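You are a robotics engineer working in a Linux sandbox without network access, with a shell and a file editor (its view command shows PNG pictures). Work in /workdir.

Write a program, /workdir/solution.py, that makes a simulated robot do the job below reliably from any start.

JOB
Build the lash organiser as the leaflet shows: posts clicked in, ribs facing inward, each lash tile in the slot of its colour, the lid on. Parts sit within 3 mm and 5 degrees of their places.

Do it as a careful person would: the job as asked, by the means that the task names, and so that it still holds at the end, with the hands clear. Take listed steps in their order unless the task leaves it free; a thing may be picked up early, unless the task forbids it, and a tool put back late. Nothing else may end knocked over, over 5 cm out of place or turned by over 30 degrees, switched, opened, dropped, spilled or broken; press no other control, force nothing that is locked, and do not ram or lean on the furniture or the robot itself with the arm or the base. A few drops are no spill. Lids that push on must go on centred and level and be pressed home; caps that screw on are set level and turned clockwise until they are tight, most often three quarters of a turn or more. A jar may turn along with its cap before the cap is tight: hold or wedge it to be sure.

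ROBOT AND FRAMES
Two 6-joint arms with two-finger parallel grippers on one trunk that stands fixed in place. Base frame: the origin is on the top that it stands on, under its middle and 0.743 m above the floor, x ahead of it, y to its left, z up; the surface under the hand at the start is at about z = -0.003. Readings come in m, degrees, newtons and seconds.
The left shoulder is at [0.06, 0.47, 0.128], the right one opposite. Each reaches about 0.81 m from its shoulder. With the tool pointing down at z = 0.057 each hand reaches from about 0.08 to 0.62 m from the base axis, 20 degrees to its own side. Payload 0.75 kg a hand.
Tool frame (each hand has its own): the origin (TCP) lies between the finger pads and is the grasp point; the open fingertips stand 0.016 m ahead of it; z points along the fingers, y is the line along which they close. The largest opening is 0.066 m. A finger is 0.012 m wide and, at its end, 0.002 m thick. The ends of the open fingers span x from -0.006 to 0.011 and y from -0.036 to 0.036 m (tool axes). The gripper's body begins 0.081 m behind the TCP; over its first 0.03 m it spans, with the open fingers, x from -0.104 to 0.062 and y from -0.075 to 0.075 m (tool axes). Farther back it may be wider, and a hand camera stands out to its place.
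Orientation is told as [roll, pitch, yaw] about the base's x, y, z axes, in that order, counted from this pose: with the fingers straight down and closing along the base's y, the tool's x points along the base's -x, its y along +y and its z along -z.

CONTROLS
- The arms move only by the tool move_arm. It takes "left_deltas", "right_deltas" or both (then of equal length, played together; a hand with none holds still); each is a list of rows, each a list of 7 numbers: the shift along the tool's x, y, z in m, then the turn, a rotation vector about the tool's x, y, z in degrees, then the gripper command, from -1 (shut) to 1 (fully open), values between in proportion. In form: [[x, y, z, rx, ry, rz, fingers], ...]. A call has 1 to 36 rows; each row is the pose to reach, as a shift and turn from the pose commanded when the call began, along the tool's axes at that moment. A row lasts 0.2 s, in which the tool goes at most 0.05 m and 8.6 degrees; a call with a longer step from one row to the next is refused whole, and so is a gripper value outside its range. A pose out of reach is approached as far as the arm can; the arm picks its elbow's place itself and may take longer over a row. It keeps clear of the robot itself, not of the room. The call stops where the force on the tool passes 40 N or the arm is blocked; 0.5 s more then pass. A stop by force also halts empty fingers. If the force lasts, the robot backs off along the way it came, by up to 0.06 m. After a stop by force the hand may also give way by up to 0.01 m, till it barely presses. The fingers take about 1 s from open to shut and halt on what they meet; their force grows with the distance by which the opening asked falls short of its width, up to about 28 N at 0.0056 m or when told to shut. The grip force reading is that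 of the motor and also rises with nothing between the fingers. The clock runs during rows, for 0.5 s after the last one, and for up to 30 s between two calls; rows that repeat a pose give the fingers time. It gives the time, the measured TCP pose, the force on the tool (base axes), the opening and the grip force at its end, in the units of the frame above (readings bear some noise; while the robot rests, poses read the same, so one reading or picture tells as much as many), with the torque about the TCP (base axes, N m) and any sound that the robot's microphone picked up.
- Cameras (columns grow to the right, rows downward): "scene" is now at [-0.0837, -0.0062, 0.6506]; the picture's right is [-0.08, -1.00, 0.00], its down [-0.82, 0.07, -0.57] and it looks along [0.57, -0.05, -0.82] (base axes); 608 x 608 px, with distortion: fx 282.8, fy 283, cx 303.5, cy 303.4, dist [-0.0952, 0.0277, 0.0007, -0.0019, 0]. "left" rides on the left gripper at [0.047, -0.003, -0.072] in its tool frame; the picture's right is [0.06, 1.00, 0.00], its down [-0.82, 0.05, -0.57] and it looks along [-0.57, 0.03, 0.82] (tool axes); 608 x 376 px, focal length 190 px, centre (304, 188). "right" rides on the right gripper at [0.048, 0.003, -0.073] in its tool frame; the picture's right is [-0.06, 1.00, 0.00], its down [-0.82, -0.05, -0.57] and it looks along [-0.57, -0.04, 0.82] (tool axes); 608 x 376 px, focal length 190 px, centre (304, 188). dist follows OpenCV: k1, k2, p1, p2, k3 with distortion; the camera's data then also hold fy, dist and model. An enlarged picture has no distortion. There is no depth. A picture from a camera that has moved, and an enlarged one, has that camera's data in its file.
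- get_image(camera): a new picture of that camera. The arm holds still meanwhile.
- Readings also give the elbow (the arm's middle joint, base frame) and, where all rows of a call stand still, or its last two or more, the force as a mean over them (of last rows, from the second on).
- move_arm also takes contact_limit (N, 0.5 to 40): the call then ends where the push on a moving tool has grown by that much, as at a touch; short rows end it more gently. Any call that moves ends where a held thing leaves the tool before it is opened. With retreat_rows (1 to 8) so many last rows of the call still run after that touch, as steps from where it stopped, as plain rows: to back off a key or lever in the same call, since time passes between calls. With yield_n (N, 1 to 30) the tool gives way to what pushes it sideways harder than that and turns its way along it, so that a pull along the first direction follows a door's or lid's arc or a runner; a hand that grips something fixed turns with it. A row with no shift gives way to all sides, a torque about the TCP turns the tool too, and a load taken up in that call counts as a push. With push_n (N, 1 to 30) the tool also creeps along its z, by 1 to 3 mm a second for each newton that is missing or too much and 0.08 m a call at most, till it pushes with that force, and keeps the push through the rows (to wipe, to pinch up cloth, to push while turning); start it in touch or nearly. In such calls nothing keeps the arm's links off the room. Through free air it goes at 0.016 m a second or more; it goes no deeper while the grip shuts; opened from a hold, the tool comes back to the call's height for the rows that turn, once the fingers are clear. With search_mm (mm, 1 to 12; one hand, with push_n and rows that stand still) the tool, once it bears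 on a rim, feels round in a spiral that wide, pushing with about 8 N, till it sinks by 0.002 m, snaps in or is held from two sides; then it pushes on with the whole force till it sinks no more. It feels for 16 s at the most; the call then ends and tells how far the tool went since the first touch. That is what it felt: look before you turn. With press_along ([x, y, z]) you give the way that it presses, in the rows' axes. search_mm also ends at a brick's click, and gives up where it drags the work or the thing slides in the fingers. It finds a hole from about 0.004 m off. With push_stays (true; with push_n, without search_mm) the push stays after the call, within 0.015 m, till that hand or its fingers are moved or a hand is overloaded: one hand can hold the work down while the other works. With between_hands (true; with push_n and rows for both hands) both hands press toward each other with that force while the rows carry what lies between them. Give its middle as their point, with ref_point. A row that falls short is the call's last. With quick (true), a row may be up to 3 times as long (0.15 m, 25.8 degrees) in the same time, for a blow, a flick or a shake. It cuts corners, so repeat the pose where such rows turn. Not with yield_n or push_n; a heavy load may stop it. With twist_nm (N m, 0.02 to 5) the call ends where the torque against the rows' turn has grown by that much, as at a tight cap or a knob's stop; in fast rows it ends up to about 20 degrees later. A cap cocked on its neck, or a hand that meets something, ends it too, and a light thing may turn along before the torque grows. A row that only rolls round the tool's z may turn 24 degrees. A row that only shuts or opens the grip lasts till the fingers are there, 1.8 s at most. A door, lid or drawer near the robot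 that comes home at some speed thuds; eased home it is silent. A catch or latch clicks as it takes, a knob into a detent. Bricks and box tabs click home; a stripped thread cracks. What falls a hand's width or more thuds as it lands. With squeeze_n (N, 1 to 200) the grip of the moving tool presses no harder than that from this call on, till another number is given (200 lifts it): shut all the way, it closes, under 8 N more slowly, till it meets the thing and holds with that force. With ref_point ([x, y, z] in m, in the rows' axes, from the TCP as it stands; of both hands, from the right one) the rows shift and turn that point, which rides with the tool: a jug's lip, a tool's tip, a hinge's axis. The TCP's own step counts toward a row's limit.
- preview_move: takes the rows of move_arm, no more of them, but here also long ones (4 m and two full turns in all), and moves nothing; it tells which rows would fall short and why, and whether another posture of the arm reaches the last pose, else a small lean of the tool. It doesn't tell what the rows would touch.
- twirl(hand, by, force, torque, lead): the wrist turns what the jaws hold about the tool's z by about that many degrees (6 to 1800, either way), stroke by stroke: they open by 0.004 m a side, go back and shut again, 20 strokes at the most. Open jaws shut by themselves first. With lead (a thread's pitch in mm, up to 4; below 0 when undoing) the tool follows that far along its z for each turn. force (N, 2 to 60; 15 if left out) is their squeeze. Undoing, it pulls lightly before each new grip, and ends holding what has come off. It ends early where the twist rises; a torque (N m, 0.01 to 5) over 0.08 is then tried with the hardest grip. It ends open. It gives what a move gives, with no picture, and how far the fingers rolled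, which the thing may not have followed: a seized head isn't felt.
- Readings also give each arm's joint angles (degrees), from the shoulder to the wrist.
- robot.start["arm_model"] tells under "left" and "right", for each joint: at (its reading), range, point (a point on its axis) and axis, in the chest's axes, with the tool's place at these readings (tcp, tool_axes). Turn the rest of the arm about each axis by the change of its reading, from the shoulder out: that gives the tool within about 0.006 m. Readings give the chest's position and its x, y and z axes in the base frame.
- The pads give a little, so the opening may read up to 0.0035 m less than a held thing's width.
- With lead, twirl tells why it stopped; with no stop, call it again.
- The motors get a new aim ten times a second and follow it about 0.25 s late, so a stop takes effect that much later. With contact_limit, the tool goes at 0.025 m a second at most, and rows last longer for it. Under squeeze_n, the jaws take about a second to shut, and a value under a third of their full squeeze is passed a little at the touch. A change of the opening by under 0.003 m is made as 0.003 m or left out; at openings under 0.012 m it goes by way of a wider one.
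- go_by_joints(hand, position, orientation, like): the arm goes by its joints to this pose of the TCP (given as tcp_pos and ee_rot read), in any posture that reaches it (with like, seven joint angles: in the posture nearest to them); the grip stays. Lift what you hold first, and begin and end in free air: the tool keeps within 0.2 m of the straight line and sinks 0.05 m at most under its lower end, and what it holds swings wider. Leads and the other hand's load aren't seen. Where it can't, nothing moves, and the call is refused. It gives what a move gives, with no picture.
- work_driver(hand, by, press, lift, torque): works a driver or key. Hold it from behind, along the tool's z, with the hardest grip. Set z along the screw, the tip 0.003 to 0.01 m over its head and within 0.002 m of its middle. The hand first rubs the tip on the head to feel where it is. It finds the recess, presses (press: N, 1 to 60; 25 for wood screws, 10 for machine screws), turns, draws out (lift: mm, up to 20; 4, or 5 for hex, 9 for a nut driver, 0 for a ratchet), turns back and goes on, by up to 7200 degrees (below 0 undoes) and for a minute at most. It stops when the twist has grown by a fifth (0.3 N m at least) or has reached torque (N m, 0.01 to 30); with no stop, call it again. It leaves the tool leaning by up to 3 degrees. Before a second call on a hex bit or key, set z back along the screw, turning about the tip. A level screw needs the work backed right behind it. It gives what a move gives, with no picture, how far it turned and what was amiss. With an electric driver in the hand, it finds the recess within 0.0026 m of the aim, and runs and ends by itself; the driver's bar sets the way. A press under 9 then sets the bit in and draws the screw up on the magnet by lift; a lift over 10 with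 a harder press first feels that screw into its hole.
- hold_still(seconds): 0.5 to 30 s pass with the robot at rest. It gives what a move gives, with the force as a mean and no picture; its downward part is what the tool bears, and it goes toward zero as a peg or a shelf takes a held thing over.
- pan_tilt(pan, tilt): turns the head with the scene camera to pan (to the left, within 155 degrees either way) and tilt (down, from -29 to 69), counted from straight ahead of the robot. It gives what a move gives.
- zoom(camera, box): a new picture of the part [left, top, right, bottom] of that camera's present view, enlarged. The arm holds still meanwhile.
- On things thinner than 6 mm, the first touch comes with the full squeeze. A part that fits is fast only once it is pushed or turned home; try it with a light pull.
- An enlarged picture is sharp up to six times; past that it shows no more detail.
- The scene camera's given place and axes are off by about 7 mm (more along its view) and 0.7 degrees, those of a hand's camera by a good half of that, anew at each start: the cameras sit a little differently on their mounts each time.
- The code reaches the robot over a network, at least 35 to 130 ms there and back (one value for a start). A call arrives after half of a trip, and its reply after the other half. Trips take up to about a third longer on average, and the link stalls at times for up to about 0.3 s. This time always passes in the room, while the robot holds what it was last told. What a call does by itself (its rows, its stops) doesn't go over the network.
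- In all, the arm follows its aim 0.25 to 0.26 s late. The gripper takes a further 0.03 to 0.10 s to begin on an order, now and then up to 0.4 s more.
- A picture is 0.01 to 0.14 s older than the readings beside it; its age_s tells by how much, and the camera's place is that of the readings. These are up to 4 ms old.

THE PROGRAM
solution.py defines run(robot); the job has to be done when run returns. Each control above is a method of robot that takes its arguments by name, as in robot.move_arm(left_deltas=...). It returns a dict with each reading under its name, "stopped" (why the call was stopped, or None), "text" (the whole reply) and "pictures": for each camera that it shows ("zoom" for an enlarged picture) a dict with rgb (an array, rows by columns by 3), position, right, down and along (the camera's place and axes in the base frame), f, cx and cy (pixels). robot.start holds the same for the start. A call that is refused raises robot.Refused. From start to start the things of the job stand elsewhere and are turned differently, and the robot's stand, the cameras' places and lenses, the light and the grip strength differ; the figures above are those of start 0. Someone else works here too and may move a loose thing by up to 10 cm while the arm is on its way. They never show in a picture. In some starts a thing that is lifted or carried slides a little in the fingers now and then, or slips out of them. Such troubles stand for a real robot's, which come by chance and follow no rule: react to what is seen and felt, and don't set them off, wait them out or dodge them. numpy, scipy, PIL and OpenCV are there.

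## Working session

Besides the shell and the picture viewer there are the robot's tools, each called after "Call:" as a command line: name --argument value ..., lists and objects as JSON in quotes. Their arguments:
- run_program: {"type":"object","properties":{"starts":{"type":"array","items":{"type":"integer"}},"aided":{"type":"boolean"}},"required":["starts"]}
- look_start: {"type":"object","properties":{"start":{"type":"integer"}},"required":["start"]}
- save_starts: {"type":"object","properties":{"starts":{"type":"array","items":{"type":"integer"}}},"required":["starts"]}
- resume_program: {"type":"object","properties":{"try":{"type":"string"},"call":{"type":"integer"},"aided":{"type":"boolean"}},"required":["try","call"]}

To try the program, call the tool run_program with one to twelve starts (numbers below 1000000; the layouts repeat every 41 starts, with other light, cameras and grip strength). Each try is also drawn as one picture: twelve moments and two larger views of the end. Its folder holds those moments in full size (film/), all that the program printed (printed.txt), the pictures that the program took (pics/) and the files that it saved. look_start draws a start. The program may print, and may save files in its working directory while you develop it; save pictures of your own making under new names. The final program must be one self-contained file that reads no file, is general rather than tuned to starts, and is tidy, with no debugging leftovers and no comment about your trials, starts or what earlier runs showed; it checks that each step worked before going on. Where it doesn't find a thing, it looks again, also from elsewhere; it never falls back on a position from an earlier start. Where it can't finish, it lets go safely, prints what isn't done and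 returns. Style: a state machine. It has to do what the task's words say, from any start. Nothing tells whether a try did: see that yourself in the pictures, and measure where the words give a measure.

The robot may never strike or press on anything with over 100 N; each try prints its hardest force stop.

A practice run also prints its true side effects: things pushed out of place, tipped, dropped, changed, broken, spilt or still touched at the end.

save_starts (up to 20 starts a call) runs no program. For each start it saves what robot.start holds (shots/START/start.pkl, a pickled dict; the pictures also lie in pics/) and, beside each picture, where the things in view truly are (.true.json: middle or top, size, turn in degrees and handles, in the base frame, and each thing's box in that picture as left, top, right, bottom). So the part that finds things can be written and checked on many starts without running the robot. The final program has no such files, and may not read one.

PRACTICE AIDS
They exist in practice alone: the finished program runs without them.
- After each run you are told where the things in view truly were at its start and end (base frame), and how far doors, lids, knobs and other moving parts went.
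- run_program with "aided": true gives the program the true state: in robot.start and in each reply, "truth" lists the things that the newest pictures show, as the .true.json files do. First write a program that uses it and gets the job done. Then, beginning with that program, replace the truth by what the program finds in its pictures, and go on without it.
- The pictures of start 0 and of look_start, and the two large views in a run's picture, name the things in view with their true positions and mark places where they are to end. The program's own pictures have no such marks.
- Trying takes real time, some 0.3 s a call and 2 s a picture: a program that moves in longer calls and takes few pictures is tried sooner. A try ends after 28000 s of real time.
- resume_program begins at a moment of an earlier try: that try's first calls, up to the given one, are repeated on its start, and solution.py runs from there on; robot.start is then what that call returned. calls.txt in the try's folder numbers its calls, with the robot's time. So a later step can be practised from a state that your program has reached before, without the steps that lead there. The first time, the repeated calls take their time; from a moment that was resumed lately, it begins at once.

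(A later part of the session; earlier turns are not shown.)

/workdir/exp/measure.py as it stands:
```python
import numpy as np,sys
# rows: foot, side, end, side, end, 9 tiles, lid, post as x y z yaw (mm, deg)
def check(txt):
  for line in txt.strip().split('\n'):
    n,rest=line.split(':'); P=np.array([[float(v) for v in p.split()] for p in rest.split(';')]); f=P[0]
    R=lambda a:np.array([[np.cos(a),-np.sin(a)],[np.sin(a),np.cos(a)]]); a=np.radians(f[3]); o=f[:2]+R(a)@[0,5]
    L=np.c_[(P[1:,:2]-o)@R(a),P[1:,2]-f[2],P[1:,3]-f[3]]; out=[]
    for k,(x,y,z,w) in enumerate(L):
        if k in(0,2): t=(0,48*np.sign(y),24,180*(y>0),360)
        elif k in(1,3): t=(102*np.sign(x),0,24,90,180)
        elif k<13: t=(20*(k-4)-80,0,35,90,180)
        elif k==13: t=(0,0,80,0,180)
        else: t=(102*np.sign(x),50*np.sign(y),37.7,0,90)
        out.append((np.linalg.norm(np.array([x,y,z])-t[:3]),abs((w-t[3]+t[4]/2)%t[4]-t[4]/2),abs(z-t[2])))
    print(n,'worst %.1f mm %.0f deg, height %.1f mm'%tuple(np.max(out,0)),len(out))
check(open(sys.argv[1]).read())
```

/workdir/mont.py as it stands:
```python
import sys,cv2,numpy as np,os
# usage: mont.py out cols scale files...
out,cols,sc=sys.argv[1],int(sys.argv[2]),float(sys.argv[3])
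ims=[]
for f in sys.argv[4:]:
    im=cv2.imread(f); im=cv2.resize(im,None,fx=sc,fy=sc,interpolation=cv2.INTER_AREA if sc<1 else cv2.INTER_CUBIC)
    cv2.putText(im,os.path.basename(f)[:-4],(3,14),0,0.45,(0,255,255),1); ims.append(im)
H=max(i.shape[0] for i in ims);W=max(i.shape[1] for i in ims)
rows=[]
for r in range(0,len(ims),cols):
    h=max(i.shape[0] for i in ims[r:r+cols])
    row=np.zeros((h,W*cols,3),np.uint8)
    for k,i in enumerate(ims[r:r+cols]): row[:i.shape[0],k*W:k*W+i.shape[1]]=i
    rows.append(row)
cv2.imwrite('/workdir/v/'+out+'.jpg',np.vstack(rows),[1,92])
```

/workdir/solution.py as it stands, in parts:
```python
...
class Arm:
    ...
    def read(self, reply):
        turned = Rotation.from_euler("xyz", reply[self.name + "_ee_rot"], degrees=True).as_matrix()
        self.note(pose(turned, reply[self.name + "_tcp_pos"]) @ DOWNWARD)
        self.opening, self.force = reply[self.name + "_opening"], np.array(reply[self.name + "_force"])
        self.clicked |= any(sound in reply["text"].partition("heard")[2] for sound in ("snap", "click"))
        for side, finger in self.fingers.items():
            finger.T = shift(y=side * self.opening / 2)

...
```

View /workdir/v/ev029.jpg

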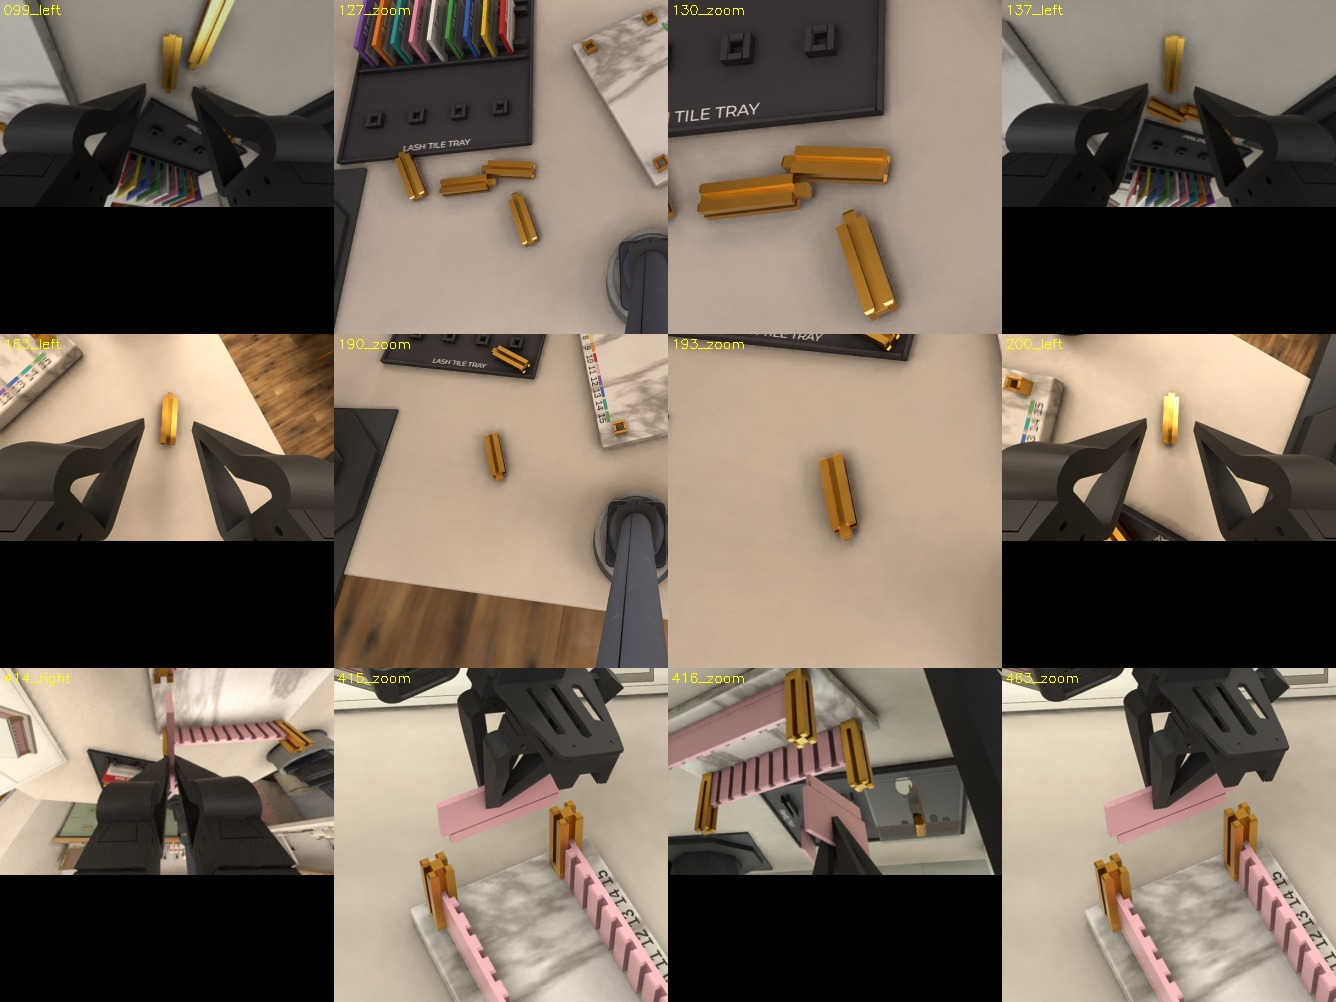

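Call:
run_program --starts '[31,32,33,34,35,36,37,38,39,40]'

```text
start 31: the program ran to its end; ended at 1243 s after 766 calls; force stops 0; side effects: none; picture: runs/030_start31/film.png
truly, at the start (base frame, m): organiser foot middle [0.284, 0.023, 0.006], turned 33.0 degrees; ribbed side panel middle [0.347, -0.263, 0.02], turned -87.0 degrees; end panel middle [0.263, -0.325, 0.02], turned -87.0 degrees; ribbed side panel middle [0.303, -0.265, 0.02], turned -87.0 degrees; end panel middle [0.258, -0.209, 0.02], turned -87.0 degrees; white lash tile middle [0.364, 0.332, 0.031], turned 6.0 degrees; yellow lash tile middle [0.371, 0.26, 0.031], turned 6.0 degrees; orange lash tile middle [0.357, 0.403, 0.031], turned 6.0 degrees; red lash tile middle [0.374, 0.236, 0.031], turned 6.0 degrees; pink lash tile middle [0.362, 0.356, 0.031], turned 6.0 degrees; purple lash tile middle [0.355, 0.427, 0.031], turned 6.0 degrees; blue lash tile middle [0.369, 0.284, 0.031], turned 6.0 degrees; teal lash tile middle [0.36, 0.379, 0.031], turned 6.0 degrees; green lash tile middle [0.367, 0.308, 0.031], turned 6.0 degrees; organiser lid middle [0.437, -0.259, 0.017], turned -87.0 degrees; corner post middle [0.21, 0.237, 0.008], turned 7.0 degrees
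truly, at the end (base frame, m): organiser foot middle [0.309, -0.016, 0.006], turned 10.0 degrees; ribbed side panel middle [0.301, 0.036, 0.03], turned -170.0 degrees; end panel middle [0.409, 0.005, 0.03], turned 99.0 degrees; ribbed side panel middle [0.317, -0.059, 0.03], turned 10.0 degrees; end panel middle [0.208, -0.029, 0.03], turned -80.0 degrees; white lash tile middle [0.23, -0.024, 0.041], turned -80.0 degrees; yellow lash tile middle [0.25, -0.022, 0.041], turned 100.0 degrees; orange lash tile middle [0.269, -0.017, 0.041], turned -80.0 degrees; red lash tile middle [0.289, -0.015, 0.041], turned 100.0 degrees; pink lash tile middle [0.308, -0.011, 0.041], turned -81.0 degrees; purple lash tile middle [0.328, -0.007, 0.041], turned -81.0 degrees; blue lash tile middle [0.347, -0.004, 0.041], turned -81.0 degrees; teal lash tile middle [0.368, -0.001, 0.041], turned -81.0 degrees; green lash tile middle [0.388, 0.003, 0.041], turned -81.0 degrees; organiser lid middle [0.308, -0.012, 0.086], turned 10.0 degrees; corner post middle [0.216, -0.078, 0.044], turned 9.0 degrees
The organiser is built.

start 32: the program ran to its end; ended at 1291 s after 800 calls; force stops 0; side effects: none; picture: runs/030_start32/film.png
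truly, at the start (base frame, m): organiser foot middle [0.327, -0.009, 0.006], turned -92.0 degrees; ribbed side panel middle [0.331, -0.296, 0.02], turned -86.0 degrees; end panel middle [0.249, -0.36, 0.02], turned -86.0 degrees; ribbed side panel middle [0.287, -0.299, 0.02], turned -86.0 degrees; end panel middle [0.241, -0.244, 0.02], turned -86.0 degrees; white lash tile middle [0.361, 0.284, 0.031], turned 4.0 degrees; yellow lash tile middle [0.366, 0.212, 0.031], turned 4.0 degrees; orange lash tile middle [0.356, 0.356, 0.031], turned 4.0 degrees; red lash tile middle [0.367, 0.188, 0.031], turned 4.0 degrees; pink lash tile middle [0.359, 0.308, 0.031], turned 4.0 degrees; purple lash tile middle [0.354, 0.38, 0.031], turned 4.0 degrees; blue lash tile middle [0.364, 0.236, 0.031], turned 4.0 degrees; teal lash tile middle [0.358, 0.332, 0.031], turned 4.0 degrees; green lash tile middle [0.362, 0.26, 0.031], turned 4.0 degrees; organiser lid middle [0.42, -0.289, 0.017], turned -86.0 degrees; corner post middle [0.193, 0.269, 0.008], turned -54.0 degrees
truly, at the end (base frame, m): organiser foot middle [0.287, 0.006, 0.006], turned -169.0 degrees; ribbed side panel middle [0.278, 0.049, 0.03], turned -169.0 degrees; end panel middle [0.388, 0.021, 0.03], turned 101.0 degrees; ribbed side panel middle [0.297, -0.046, 0.03], turned 12.0 degrees; end panel middle [0.188, -0.02, 0.03], turned -79.0 degrees; white lash tile middle [0.367, 0.017, 0.041], turned -79.0 degrees; yellow lash tile middle [0.347, 0.014, 0.041], turned 102.0 degrees; orange lash tile middle [0.327, 0.009, 0.041], turned -79.0 degrees; red lash tile middle [0.307, 0.007, 0.041], turned 101.0 degrees; pink lash tile middle [0.288, 0.002, 0.041], turned -79.0 degrees; purple lash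 tile middle [0.269, -0.003, 0.041], turned -78.0 degrees; blue lash tile middle [0.249, -0.006, 0.041], turned 102.0 degrees; teal lash tile middle [0.229, -0.01, 0.041], turned -79.0 degrees; green lash tile middle [0.209, -0.015, 0.041], turned -79.0 degrees; organiser lid middle [0.287, 0.001, 0.086], turned 11.0 degrees; corner post middle [0.178, 0.03, 0.043], turned -168.0 degrees
drag: the foot is not where it was
The organiser is built.

start 33: the program ran to its end; ended at 1266 s after 827 calls; force stops 0; side effects: none; picture: runs/030_start33/film.png
truly, at the start (base frame, m): organiser foot middle [0.301, -0.023, 0.013], turned 168.0 degrees; ribbed side panel middle [0.317, -0.281, 0.027], turned -91.0 degrees; end panel middle [0.23, -0.338, 0.027], turned -91.0 degrees; ribbed side panel middle [0.273, -0.28, 0.027], turned -91.0 degrees; end panel middle [0.232, -0.222, 0.027], turned -91.0 degrees; white lash tile middle [0.401, 0.29, 0.038], turned -2.0 degrees; yellow lash tile middle [0.398, 0.218, 0.038], turned -2.0 degrees; orange lash tile middle [0.403, 0.362, 0.038], turned -2.0 degrees; red lash tile middle [0.398, 0.194, 0.038], turned -2.0 degrees; pink lash tile middle [0.402, 0.314, 0.038], turned -2.0 degrees; purple lash tile middle [0.404, 0.386, 0.038], turned -2.0 degrees; blue lash tile middle [0.399, 0.242, 0.038], turned -2.0 degrees; teal lash tile middle [0.403, 0.338, 0.038], turned -2.0 degrees; green lash tile middle [0.4, 0.266, 0.038], turned -2.0 degrees; organiser lid middle [0.407, -0.282, 0.024], turned -91.0 degrees; corner post middle [0.274, 0.434, 0.009], turned -6.0 degrees
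truly, at the end (base frame, m): organiser foot middle [0.281, -0.019, 0.013], turned 177.0 degrees; ribbed side panel middle [0.282, 0.024, 0.037], turned 177.0 degrees; end panel middle [0.382, -0.03, 0.037], turned 87.0 degrees; ribbed side panel middle [0.277, -0.072, 0.037], turned -3.0 degrees; end panel middle [0.178, -0.019, 0.037], turned -93.0 degrees; white lash tile middle [0.36, -0.027, 0.048], turned -93.0 degrees; yellow lash tile middle [0.34, -0.028, 0.048], turned -93.0 degrees; orange lash tile middle [0.32, -0.026, 0.048], turned -93.0 degrees; red lash tile middle [0.3, -0.026, 0.048], turned 87.0 degrees; pink lash tile middle [0.28, -0.024, 0.048], turned -93.0 degrees; purple lash tile middle [0.26, -0.024, 0.048], turned -93.0 degrees; blue lash tile middle [0.24, -0.022, 0.048], turned -93.0 degrees; teal lash tile middle [0.22, -0.021, 0.048], turned -93.0 degrees; green lash tile middle [0.2, -0.02, 0.048], turned -93.0 degrees; organiser lid middle [0.28, -0.025, 0.093], turned -3.0 degrees; corner post middle [0.181, 0.031, 0.051], turned -94.0 degrees
The organiser is built.

start 34: the program ran to its end; ended at 1233 s after 752 calls; force stops 0; side effects: none; picture: runs/030_start34/film.png
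truly, at the start (base frame, m): organiser foot middle [0.294, -0.031, 0.005], turned -38.0 degrees; ribbed side panel middle [0.362, -0.32, 0.019], turned -86.0 degrees; end panel middle [0.28, -0.384, 0.019], turned -86.0 degrees; ribbed side panel middle [0.318, -0.323, 0.019], turned -86.0 degrees; end panel middle [0.272, -0.269, 0.019], turned -86.0 degrees; white lash tile middle [0.372, 0.262, 0.03], turned 6.0 degrees; yellow lash tile middle [0.38, 0.19, 0.03], turned 6.0 degrees; orange lash tile middle [0.365, 0.334, 0.03], turned 6.0 degrees; red lash tile middle [0.382, 0.166, 0.03], turned 6.0 degrees; pink lash tile middle [0.37, 0.286, 0.03], turned 6.0 degrees; purple lash tile middle [0.363, 0.358, 0.03], turned 6.0 degrees; blue lash tile middle [0.377, 0.214, 0.03], turned 6.0 degrees; teal lash tile middle [0.368, 0.31, 0.03], turned 6.0 degrees; green lash tile middle [0.375, 0.238, 0.03], turned 6.0 degrees; organiser lid middle [0.451, -0.314, 0.016], turned -86.0 degrees; corner post middle [0.293, 0.414, 0.001], turned -12.0 degrees
truly, at the end (base frame, m): organiser foot middle [0.246, -0.038, 0.005], turned -9.0 degrees; ribbed side panel middle [0.255, 0.015, 0.029], turned 171.0 degrees; end panel middle [0.146, -0.016, 0.029], turned 81.0 degrees; ribbed side panel middle [0.24, -0.08, 0.029], turned -9.0 degrees; end panel middle [0.347, -0.05, 0.029], turned 81.0 degrees; white lash tile middle [0.168, -0.019, 0.04], turned 80.0 degrees; yellow lash tile middle [0.188, -0.023, 0.04], turned 80.0 degrees; orange lash tile middle [0.208, -0.026, 0.04], turned -100.0 degrees; red lash tile middle [0.228, -0.029, 0.04], turned 81.0 degrees; pink lash tile middle [0.248, -0.032, 0.04], turned -99.0 degrees; purple lash tile middle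 [0.267, -0.036, 0.04], turned -99.0 degrees; blue lash tile middle [0.287, -0.038, 0.04], turned 81.0 degrees; teal lash tile middle [0.306, -0.042, 0.04], turned -99.0 degrees; green lash tile middle [0.327, -0.046, 0.04], turned 81.0 degrees; organiser lid middle [0.247, -0.033, 0.085], turned 170.0 degrees; corner post middle [0.138, -0.065, 0.042], turned -99.0 degrees
The organiser is built.

start 35: the program ran to its end; ended at 1399 s after 865 calls; force stops 0; side effects: none; picture: runs/030_start35/film.png
truly, at the start (base frame, m): organiser foot middle [0.347, -0.007, 0.004], turned 0.0 degrees; ribbed side panel middle [0.315, -0.316, 0.018], turned -88.0 degrees; end panel middle [0.231, -0.378, 0.018], turned -88.0 degrees; ribbed side panel middle [0.271, -0.318, 0.018], turned -88.0 degrees; end panel middle [0.227, -0.262, 0.018], turned -88.0 degrees; white lash tile middle [0.38, 0.268, 0.029], turned 0.0 degrees; yellow lash tile middle [0.38, 0.196, 0.029], turned 0.0 degrees; orange lash tile middle [0.38, 0.34, 0.029], turned 0.0 degrees; red lash tile middle [0.38, 0.172, 0.029], turned 0.0 degrees; pink lash tile middle [0.38, 0.292, 0.029], turned 0.0 degrees; purple lash tile middle [0.38, 0.364, 0.029], turned 0.0 degrees; blue lash tile middle [0.38, 0.22, 0.029], turned 0.0 degrees; teal lash tile middle [0.38, 0.316, 0.029], turned 0.0 degrees; green lash tile middle [0.38, 0.244, 0.029], turned 0.0 degrees; organiser lid middle [0.405, -0.313, 0.015], turned -88.0 degrees; corner post middle [0.134, 0.309, 0.0], turned -47.0 degrees
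truly, at the end (base frame, m): organiser foot middle [0.257, -0.038, 0.004], turned -15.0 degrees; ribbed side panel middle [0.271, 0.014, 0.028], turned 165.0 degrees; end panel middle [0.16, -0.006, 0.028], turned 74.0 degrees; ribbed side panel middle [0.245, -0.08, 0.028], turned -15.0 degrees; end panel middle [0.357, -0.061, 0.028], turned 75.0 degrees; white lash tile middle [0.182, -0.011, 0.039], turned -105.0 degrees; yellow lash tile middle [0.201, -0.017, 0.039], turned 75.0 degrees; orange lash tile middle [0.22, -0.023, 0.039], turned -105.0 degrees; red lash tile middle [0.24, -0.028, 0.039], turned 75.0 degrees; pink lash tile middle [0.259, -0.034, 0.039], turned -105.0 degrees; purple lash tile middle [0.278, -0.039, 0.039], turned -105.0 degrees; blue lash tile middle [0.298, -0.043, 0.039], turned 75.0 degrees; teal lash tile middle [0.317, -0.048, 0.039], turned -105.0 degrees; green lash tile middle [0.336, -0.054, 0.039], turned 75.0 degrees; organiser lid middle [0.259, -0.033, 0.084], turned 164.0 degrees; corner post middle [0.147, -0.055, 0.042], turned -105.0 degrees
pick: the post is not where it was
carry: the post has slipped out
The organiser is built.

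start 36: the program ran to its end; ended at 1283 s after 802 calls; force stops 0; side effects: none; picture: runs/030_start36/film.png
truly, at the start (base frame, m): organiser foot middle [0.27, 0.014, 0.005], turned -18.0 degrees; ribbed side panel middle [0.291, -0.292, 0.019], turned -95.0 degrees; end panel middle [0.199, -0.342, 0.019], turned -95.0 degrees; ribbed side panel middle [0.247, -0.288, 0.019], turned -95.0 degrees; end panel middle [0.21, -0.226, 0.019], turned -95.0 degrees; white lash tile middle [0.409, 0.27, 0.03], turned -5.0 degrees; yellow lash tile middle [0.402, 0.199, 0.03], turned -5.0 degrees; orange lash tile middle [0.415, 0.342, 0.03], turned -5.0 degrees; red lash tile middle [0.399, 0.175, 0.03], turned -5.0 degrees; pink lash tile middle [0.411, 0.294, 0.03], turned -5.0 degrees; purple lash tile middle [0.418, 0.366, 0.03], turned -5.0 degrees; blue lash tile middle [0.404, 0.223, 0.03], turned -5.0 degrees; teal lash tile middle [0.413, 0.318, 0.03], turned -5.0 degrees; green lash tile middle [0.406, 0.246, 0.03], turned -5.0 degrees; organiser lid middle [0.38, -0.301, 0.016], turned -95.0 degrees; corner post middle [0.151, 0.193, 0.001], turned 11.0 degrees
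truly, at the end (base frame, m): organiser foot middle [0.256, -0.013, 0.005], turned 0.0 degrees; ribbed side panel middle [0.256, 0.04, 0.029], turned 180.0 degrees; end panel middle [0.154, -0.008, 0.029], turned -90.0 degrees; ribbed side panel middle [0.255, -0.056, 0.029], turned 0.0 degrees; end panel middle [0.357, -0.008, 0.029], turned -91.0 degrees; white lash tile middle [0.176, -0.008, 0.04], turned -90.0 degrees; yellow lash tile middle [0.196, -0.007, 0.04], turned -90.0 degrees; orange lash tile middle [0.216, -0.006, 0.04], turned -90.0 degrees; red lash tile middle [0.236, -0.007, 0.04], turned -90.0 degrees; pink lash tile middle [0.255, -0.008, 0.04], turned -90.0 degrees; purple lash tile middle [0.275, -0.007, 0.04], turned -90.0 degrees; blue lash tile middle [0.295, -0.007, 0.04], turned -90.0 degrees; teal lash tile middle [0.315, -0.008, 0.04], turned -90.0 degrees; green lash tile middle [0.336, -0.007, 0.04], turned -90.0 degrees; organiser lid middle [0.255, -0.008, 0.085], turned 0.0 degrees; corner post middle [0.358, -0.058, 0.042], turned 90.0 degrees
The organiser is built.

start 37: the program ran to its end; ended at 1170 s after 751 calls; force stops 0; side effects: none; picture: runs/030_start37/film.png
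truly, at the start (base frame, m): organiser foot middle [0.304, -0.074, 0.005], turned -175.0 degrees; ribbed side panel middle [0.328, -0.362, 0.019], turned -89.0 degrees; end panel middle [0.243, -0.422, 0.019], turned -89.0 degrees; ribbed side panel middle [0.284, -0.363, 0.019], turned -89.0 degrees; end panel middle [0.24, -0.306, 0.019], turned -89.0 degrees; white lash tile middle [0.413, 0.222, 0.03], turned -2.0 degrees; yellow lash tile middle [0.411, 0.15, 0.03], turned -2.0 degrees; orange lash tile middle [0.415, 0.294, 0.03], turned -2.0 degrees; red lash tile middle [0.41, 0.126, 0.03], turned -2.0 degrees; pink lash tile middle [0.413, 0.246, 0.03], turned -2.0 degrees; purple lash tile middle [0.415, 0.318, 0.03], turned -2.0 degrees; blue lash tile middle [0.411, 0.174, 0.03], turned -2.0 degrees; teal lash tile middle [0.414, 0.27, 0.03], turned -2.0 degrees; green lash tile middle [0.412, 0.198, 0.03], turned -2.0 degrees; organiser lid middle [0.418, -0.361, 0.016], turned -89.0 degrees; corner post middle [0.148, 0.222, 0.001], turned 71.0 degrees
truly, at the end (base frame, m): organiser foot middle [0.311, -0.055, 0.005], turned -164.0 degrees; ribbed side panel middle [0.299, -0.014, 0.029], turned -164.0 degrees; end panel middle [0.215, -0.089, 0.029], turned 107.0 degrees; ribbed side panel middle [0.327, -0.106, 0.029], turned 16.0 degrees; white lash tile middle [0.389, -0.038, 0.04], turned -74.0 degrees; yellow lash tile middle [0.371, -0.044, 0.04], turned -74.0 degrees; orange lash tile middle [0.351, -0.048, 0.04], turned -74.0 degrees; red lash tile middle [0.332, -0.054, 0.04], turned -74.0 degrees; pink lash tile middle [0.312, -0.06, 0.04], turned -74.0 degrees; purple lash tile middle [0.293, -0.065, 0.04], turned -73.0 degrees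; blue lash tile middle [0.275, -0.072, 0.04], turned -74.0 degrees; teal lash tile middle [0.255, -0.078, 0.04], turned -73.0 degrees; green lash tile middle [0.237, -0.084, 0.04], turned -74.0 degrees; organiser lid middle [0.312, -0.06, 0.086], turned 16.0 degrees; corner post middle [0.229, -0.137, 0.043], turned 16.0 degrees; corner post middle [0.2, -0.041, 0.043], turned 107.0 degrees
The organiser is built.

start 38: the program ran to its end; ended at 1315 s after 843 calls; force stops 0; side effects: none; picture: runs/030_start38/film.png
truly, at the start (base frame, m): organiser foot middle [0.362, -0.101, 0.004], turned 16.0 degrees; ribbed side panel middle [0.365, -0.389, 0.018], turned -89.0 degrees; end panel middle [0.279, -0.448, 0.018], turned -89.0 degrees; ribbed side panel middle [0.321, -0.39, 0.018], turned -89.0 degrees; end panel middle [0.278, -0.332, 0.018], turned -89.0 degrees; white lash tile middle [0.408, 0.217, 0.029], turned 2.0 degrees; yellow lash tile middle [0.411, 0.145, 0.029], turned 2.0 degrees; orange lash tile middle [0.405, 0.289, 0.029], turned 2.0 degrees; red lash tile middle [0.412, 0.121, 0.029], turned 2.0 degrees; pink lash tile middle [0.407, 0.241, 0.029], turned 2.0 degrees; purple lash tile middle [0.404, 0.313, 0.029], turned 2.0 degrees; blue lash tile middle [0.41, 0.169, 0.029], turned 2.0 degrees; teal lash tile middle [0.406, 0.265, 0.029], turned 2.0 degrees; green lash tile middle [0.409, 0.193, 0.029], turned 2.0 degrees; organiser lid middle [0.455, -0.388, 0.015], turned -89.0 degrees; corner post middle [0.17, 0.034, 0.0], turned 27.0 degrees
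truly, at the end (base frame, m): organiser foot middle [0.314, -0.088, 0.004], turned 22.0 degrees; ribbed side panel middle [0.294, -0.038, 0.028], turned -158.0 degrees; end panel middle [0.217, -0.12, 0.028], turned -68.0 degrees; ribbed side panel middle [0.329, -0.128, 0.028], turned 22.0 degrees; end panel middle [0.407, -0.046, 0.028], turned 112.0 degrees; white lash tile middle [0.238, -0.112, 0.039], turned -68.0 degrees; yellow lash tile middle [0.256, -0.105, 0.039], turned -68.0 degrees; orange lash tile middle [0.275, -0.097, 0.039], turned -68.0 degrees; red lash tile middle [0.293, -0.09, 0.039], turned -68.0 degrees; pink lash tile middle [0.312, -0.082, 0.039], turned -68.0 degrees; purple lash tile middle [0.33, -0.075, 0.039], turned -68.0 degrees; blue lash tile middle [0.349, -0.068, 0.039], turned -68.0 degrees; teal lash tile middle [0.367, -0.06, 0.039], turned -68.0 degrees; green lash tile middle [0.386, -0.053, 0.039], turned -68.0 degrees; organiser lid middle [0.311, -0.083, 0.084], turned 22.0 degrees; corner post middle [0.389, 0.001, 0.042], turned -68.0 degrees
pick: the post is not where it was
The organiser is built.

start 39: the program ran to its end; ended at 1219 s after 775 calls; force stops 0; side effects: none; picture: runs/030_start39/film.png
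truly, at the start (base frame, m): organiser foot middle [0.259, -0.058, 0.011], turned 87.0 degrees; ribbed side panel middle [0.289, -0.341, 0.025], turned -92.0 degrees; end panel middle [0.201, -0.396, 0.025], turned -92.0 degrees; ribbed side panel middle [0.245, -0.339, 0.025], turned -92.0 degrees; end panel middle [0.204, -0.28, 0.025], turned -92.0 degrees; white lash tile middle [0.373, 0.237, 0.036], turned -2.0 degrees; yellow lash tile middle [0.371, 0.165, 0.036], turned -2.0 degrees; orange lash tile middle [0.376, 0.309, 0.036], turned -2.0 degrees; red lash tile middle [0.37, 0.141, 0.036], turned -2.0 degrees; pink lash tile middle [0.374, 0.261, 0.036], turned -2.0 degrees; purple lash tile middle [0.376, 0.333, 0.036], turned -2.0 degrees; blue lash tile middle [0.372, 0.189, 0.036], turned -2.0 degrees; teal lash tile middle [0.375, 0.285, 0.036], turned -2.0 degrees; green lash tile middle [0.373, 0.213, 0.036], turned -2.0 degrees; organiser lid middle [0.378, -0.344, 0.022], turned -92.0 degrees; corner post middle [0.152, 0.13, 0.007], turned 109.0 degrees
truly, at the end (base frame, m): organiser foot middle [0.265, -0.043, 0.011], turned 23.0 degrees; ribbed side panel middle [0.244, 0.006, 0.035], turned -157.0 degrees; end panel middle [0.17, -0.078, 0.035], turned -67.0 degrees; ribbed side panel middle [0.282, -0.082, 0.035], turned 23.0 degrees; end panel middle [0.357, 0.002, 0.035], turned 113.0 degrees; white lash tile middle [0.19, -0.07, 0.046], turned -67.0 degrees; yellow lash tile middle [0.207, -0.061, 0.046], turned 113.0 degrees; orange lash tile middle [0.226, -0.054, 0.046], turned -67.0 degrees; red lash tile middle [0.245, -0.045, 0.046], turned 113.0 degrees; pink lash tile middle [0.263, -0.037, 0.046], turned -67.0 degrees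; purple lash tile middle [0.281, -0.029, 0.046], turned -67.0 degrees; blue lash tile middle [0.299, -0.021, 0.046], turned 113.0 degrees; teal lash tile middle [0.317, -0.013, 0.046], turned -67.0 degrees; green lash tile middle [0.337, -0.005, 0.046], turned -67.0 degrees; organiser lid middle [0.264, -0.038, 0.091], turned 23.0 degrees; corner post middle [0.377, -0.044, 0.048], turned -67.0 degrees
The organiser is built.

start 40: the program ran to its end; ended at 1247 s after 785 calls; force stops 0; side effects: none; picture: runs/030_start40/film.png
truly, at the start (base frame, m): organiser foot middle [0.318, -0.058, 0.012], turned 39.0 degrees; ribbed side panel middle [0.333, -0.337, 0.026], turned -91.0 degrees; end panel middle [0.246, -0.394, 0.026], turned -91.0 degrees; ribbed side panel middle [0.289, -0.336, 0.026], turned -91.0 degrees; end panel middle [0.247, -0.278, 0.026], turned -91.0 degrees; white lash tile middle [0.408, 0.24, 0.037], turned 0.0 degrees; yellow lash tile middle [0.408, 0.168, 0.037], turned 0.0 degrees; orange lash tile middle [0.408, 0.312, 0.037], turned 0.0 degrees; red lash tile middle [0.408, 0.144, 0.037], turned 0.0 degrees; pink lash tile middle [0.408, 0.264, 0.037], turned 0.0 degrees; purple lash tile middle [0.409, 0.336, 0.037], turned 0.0 degrees; blue lash tile middle [0.408, 0.192, 0.037], turned 0.0 degrees; teal lash tile middle [0.408, 0.288, 0.037], turned 0.0 degrees; green lash tile middle [0.408, 0.216, 0.037], turned 0.0 degrees; organiser lid middle [0.422, -0.338, 0.023], turned -91.0 degrees; corner post middle [0.122, 0.142, 0.008], turned 114.0 degrees
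truly, at the end (base frame, m): organiser foot middle [0.281, -0.047, 0.012], turned 18.0 degrees; ribbed side panel middle [0.264, 0.003, 0.036], turned -162.0 degrees; end panel middle [0.183, -0.075, 0.036], turned 109.0 degrees; ribbed side panel middle [0.294, -0.088, 0.036], turned 18.0 degrees; end panel middle [0.376, -0.01, 0.036], turned 108.0 degrees; white lash tile middle [0.203, -0.067, 0.047], turned -72.0 degrees; yellow lash tile middle [0.222, -0.061, 0.047], turned 108.0 degrees; orange lash tile middle [0.241, -0.055, 0.047], turned -71.0 degrees; red lash tile middle [0.26, -0.048, 0.047], turned -72.0 degrees; pink lash tile middle [0.279, -0.041, 0.047], turned -72.0 degrees; purple lash tile middle [0.297, -0.035, 0.047], turned -72.0 degrees; blue lash tile middle [0.317, -0.029, 0.047], turned 108.0 degrees; teal lash tile middle [0.336, -0.022, 0.047], turned -72.0 degrees; green lash tile middle [0.354, -0.017, 0.047], turned -72.0 degrees; organiser lid middle [0.279, -0.042, 0.092], turned 18.0 degrees; corner post middle [0.392, -0.058, 0.05], turned -72.0 degrees
The organiser is built.
```

```bash
cd /workdir/v && cat > e030.txt <<'E'
31:309 -16 6 10;301 36 30 -170;409 5 30 99;317 -59 30 10;208 -29 30 -80;230 -24 41 -80;250 -22 41 100;269 -17 41 -80;289 -15 41 100;308 -11 41 -81;328 -7 41 -81;347 -4 41 -81;368 -1 41 -81;388 3 41 -81;308 -12 86 10;216 -78 44 9
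32:287 6 6 -169;278 49 30 -169;388 21 30 101;297 -46 30 12;188 -20 30 -79;367 17 41 -79;347 14 41 102;327 9 41 -79;307 7 41 101;288 2 41 -79;269 -3 41 -78;249 -6 41 102;229 -10 41 -79;209 -15 41 -79;287 1 86 11;178 30 43 -168
33:281 -19 13 177;282 24 37 177;382 -30 37 87;277 -72 37 -3;178 -19 37 -93;360 -27 48 -93;340 -28 48 -93;320 -26 48 -93;300 -26 48 87;280 -24 48 -93;260 -24 48 -93;240 -22 48 -93;220 -21 48 -93;200 -20 48 -93;280 -25 93 -3;181 31 51 -94
34:246 -38 5 -9;255 15 29 171;146 -16 29 81;240 -80 29 -9;347 -50 29 81;168 -19 40 80;188 -23 40 80;208 -26 40 -100;228 -29 40 81;248 -32 40 -99;267 -36 40 -99;287 -38 40 81;306 -42 40 -99;327 -46 40 81;247 -33 85 170;138 -65 42 -99
35:257 -38 4 -15;271 14 28 165;160 -6 28 74;245 -80 28 -15;357 -61 28 75;182 -11 39 -105;201 -17 39 75;220 -23 39 -105;240 -28 39 75;259 -34 39 -105;278 -39 39 -105;298 -43 39 75;317 -48 39 -105;336 -54 39 75;259 -33 84 164;147 -55 42 -105
36:256 -13 5 0;256 40 29 180;154 -8 29 -90;255 -56 29 0;357 -8 29 -91;176 -8 40 -90;196 -7 40 -90;216 -6 40 -90;236 -7 40 -90;255 -8 40 -90;275 -7 40 -90;295 -7 40 -90;315 -8 40 -90;336 -7 40 -90;255 -8 85 0;358 -58 42 90
37 (far end panel unlisted):311 -55 5 -164;299 -14 29 -164;215 -89 29 107;327 -106 29 16;215 -89 29 107;389 -38 40 -74;371 -44 40 -74;351 -48 40 -74;332 -54 40 -74;312 -60 40 -74;293 -65 40 -73;275 -72 40 -74;255 -78 40 -73;237 -84 40 -74;312 -60 86 16;229 -137 43 16;200 -41 43 107
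38:314 -88 4 22;294 -38 28 -158;217 -120 28 -68;329 -128 28 22;407 -46 28 112;238 -112 39 -68;256 -105 39 -68;275 -97 39 -68;293 -90 39 -68;312 -82 39 -68;330 -75 39 -68;349 -68 39 -68;367 -60 39 -68;386 -53 39 -68;311 -83 84 22;389 1 42 -68
39:265 -43 11 23;244 6 35 -157;170 -78 35 -67;282 -82 35 23;357 2 35 113;190 -70 46 -67;207 -61 46 113;226 -54 46 -67;245 -45 46 113;263 -37 46 -67;281 -29 46 -67;299 -21 46 113;317 -13 46 -67;337 -5 46 -67;264 -38 91 23;377 -44 48 -67
40:281 -47 12 18;264 3 36 -162;183 -75 36 109;294 -88 36 18;376 -10 36 108;203 -67 47 -72;222 -61 47 108;241 -55 47 -71;260 -48 47 -72;279 -41 47 -72;297 -35 47 -72;317 -29 47 108;336 -22 47 -72;354 -17 47 -72;279 -42 92 18;392 -58 50 -72
E
python3 ../exp/measure.py e030.txt; cd ..; A=($(ls runs/030_start37/pics/*.png | sort -V)); n=${#A[@]}; python3 mont.py end030 4 0.55 $(for d in runs/030_*; do ls $d/pics/*.png | sort -V | tail -2 | head -1; done) ${A[$((n-132))]} ${A[$((n-131))]} ${A[$((n-133))]} ${A[$((n-146))]} ${A[$((n-145))]} ${A[$((n-120))]}; md5sum solution.py runs/029_start20/solution.py runs/030_start40/solution.py; for d in runs/029_* runs/030_*; do echo -n "${d#*start}:$(grep -c go_by_joints $d/calls.txt) "; done
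```

```text
31 worst 1.7 mm 1 deg, height 0.3 mm 15
32 worst 2.2 mm 1 deg, height 0.7 mm 15
33 worst 1.3 mm 1 deg, height 0.3 mm 15
34 worst 1.7 mm 1 deg, height 0.7 mm 15
35 worst 1.8 mm 1 deg, height 0.3 mm 15
36 worst 2.0 mm 1 deg, height 0.7 mm 15
37 (far end panel unlisted) worst 2.6 mm 1 deg, height 1.0 mm 16
38 worst 1.7 mm 0 deg, height 0.3 mm 15
39 worst 2.3 mm 0 deg, height 0.7 mm 15
40 worst 1.8 mm 1 deg, height 0.3 mm 15
917f4f98239f345ecb4441200925b86a  solution.py
917f4f98239f345ecb4441200925b86a  runs/029_start20/solution.py
917f4f98239f345ecb4441200925b86a  runs/030_start40/solution.py
20:2 21:2 22:6 23:2 24:2 25:2 26:4 27:4 28:2 29:3 30:2 31:2 32:2 33:2 34:4 35:4 36:4 37:2 38:2 39:4 40:2 
```

View /workdir/v/end030.jpg

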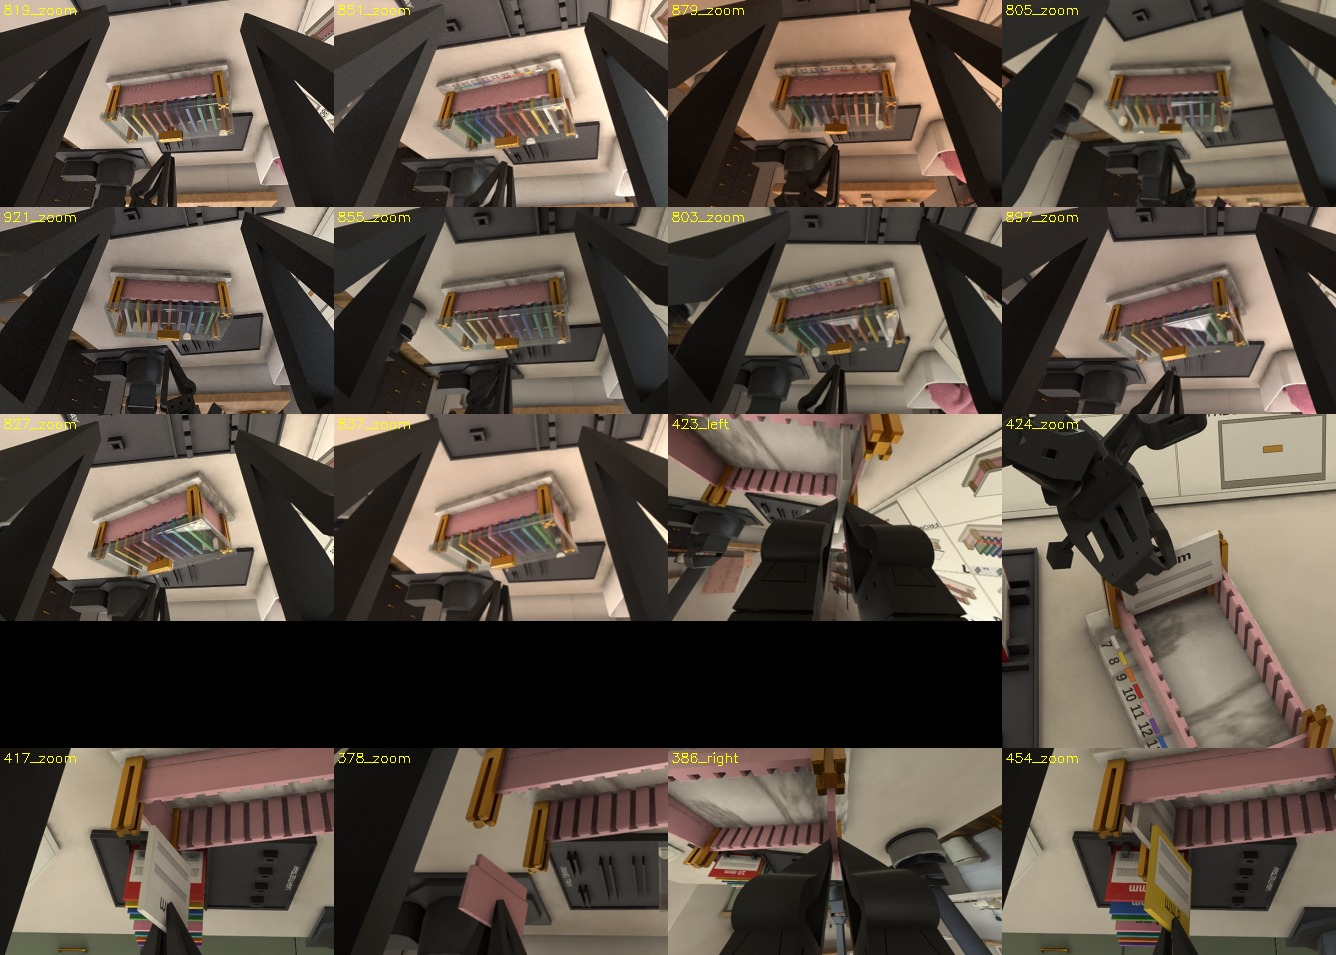

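```bash
cd /workdir && md5sum solution.py && wc -l solution.py && python3 -c "import ast;ast.parse(open('solution.py').read());print('parses')" && grep -nE "open\(|pickle|imwrite|truth|\.save\(" solution.py | head
```

```text
917f4f98239f345ecb4441200925b86a  solution.py
1973 solution.py
parses
```

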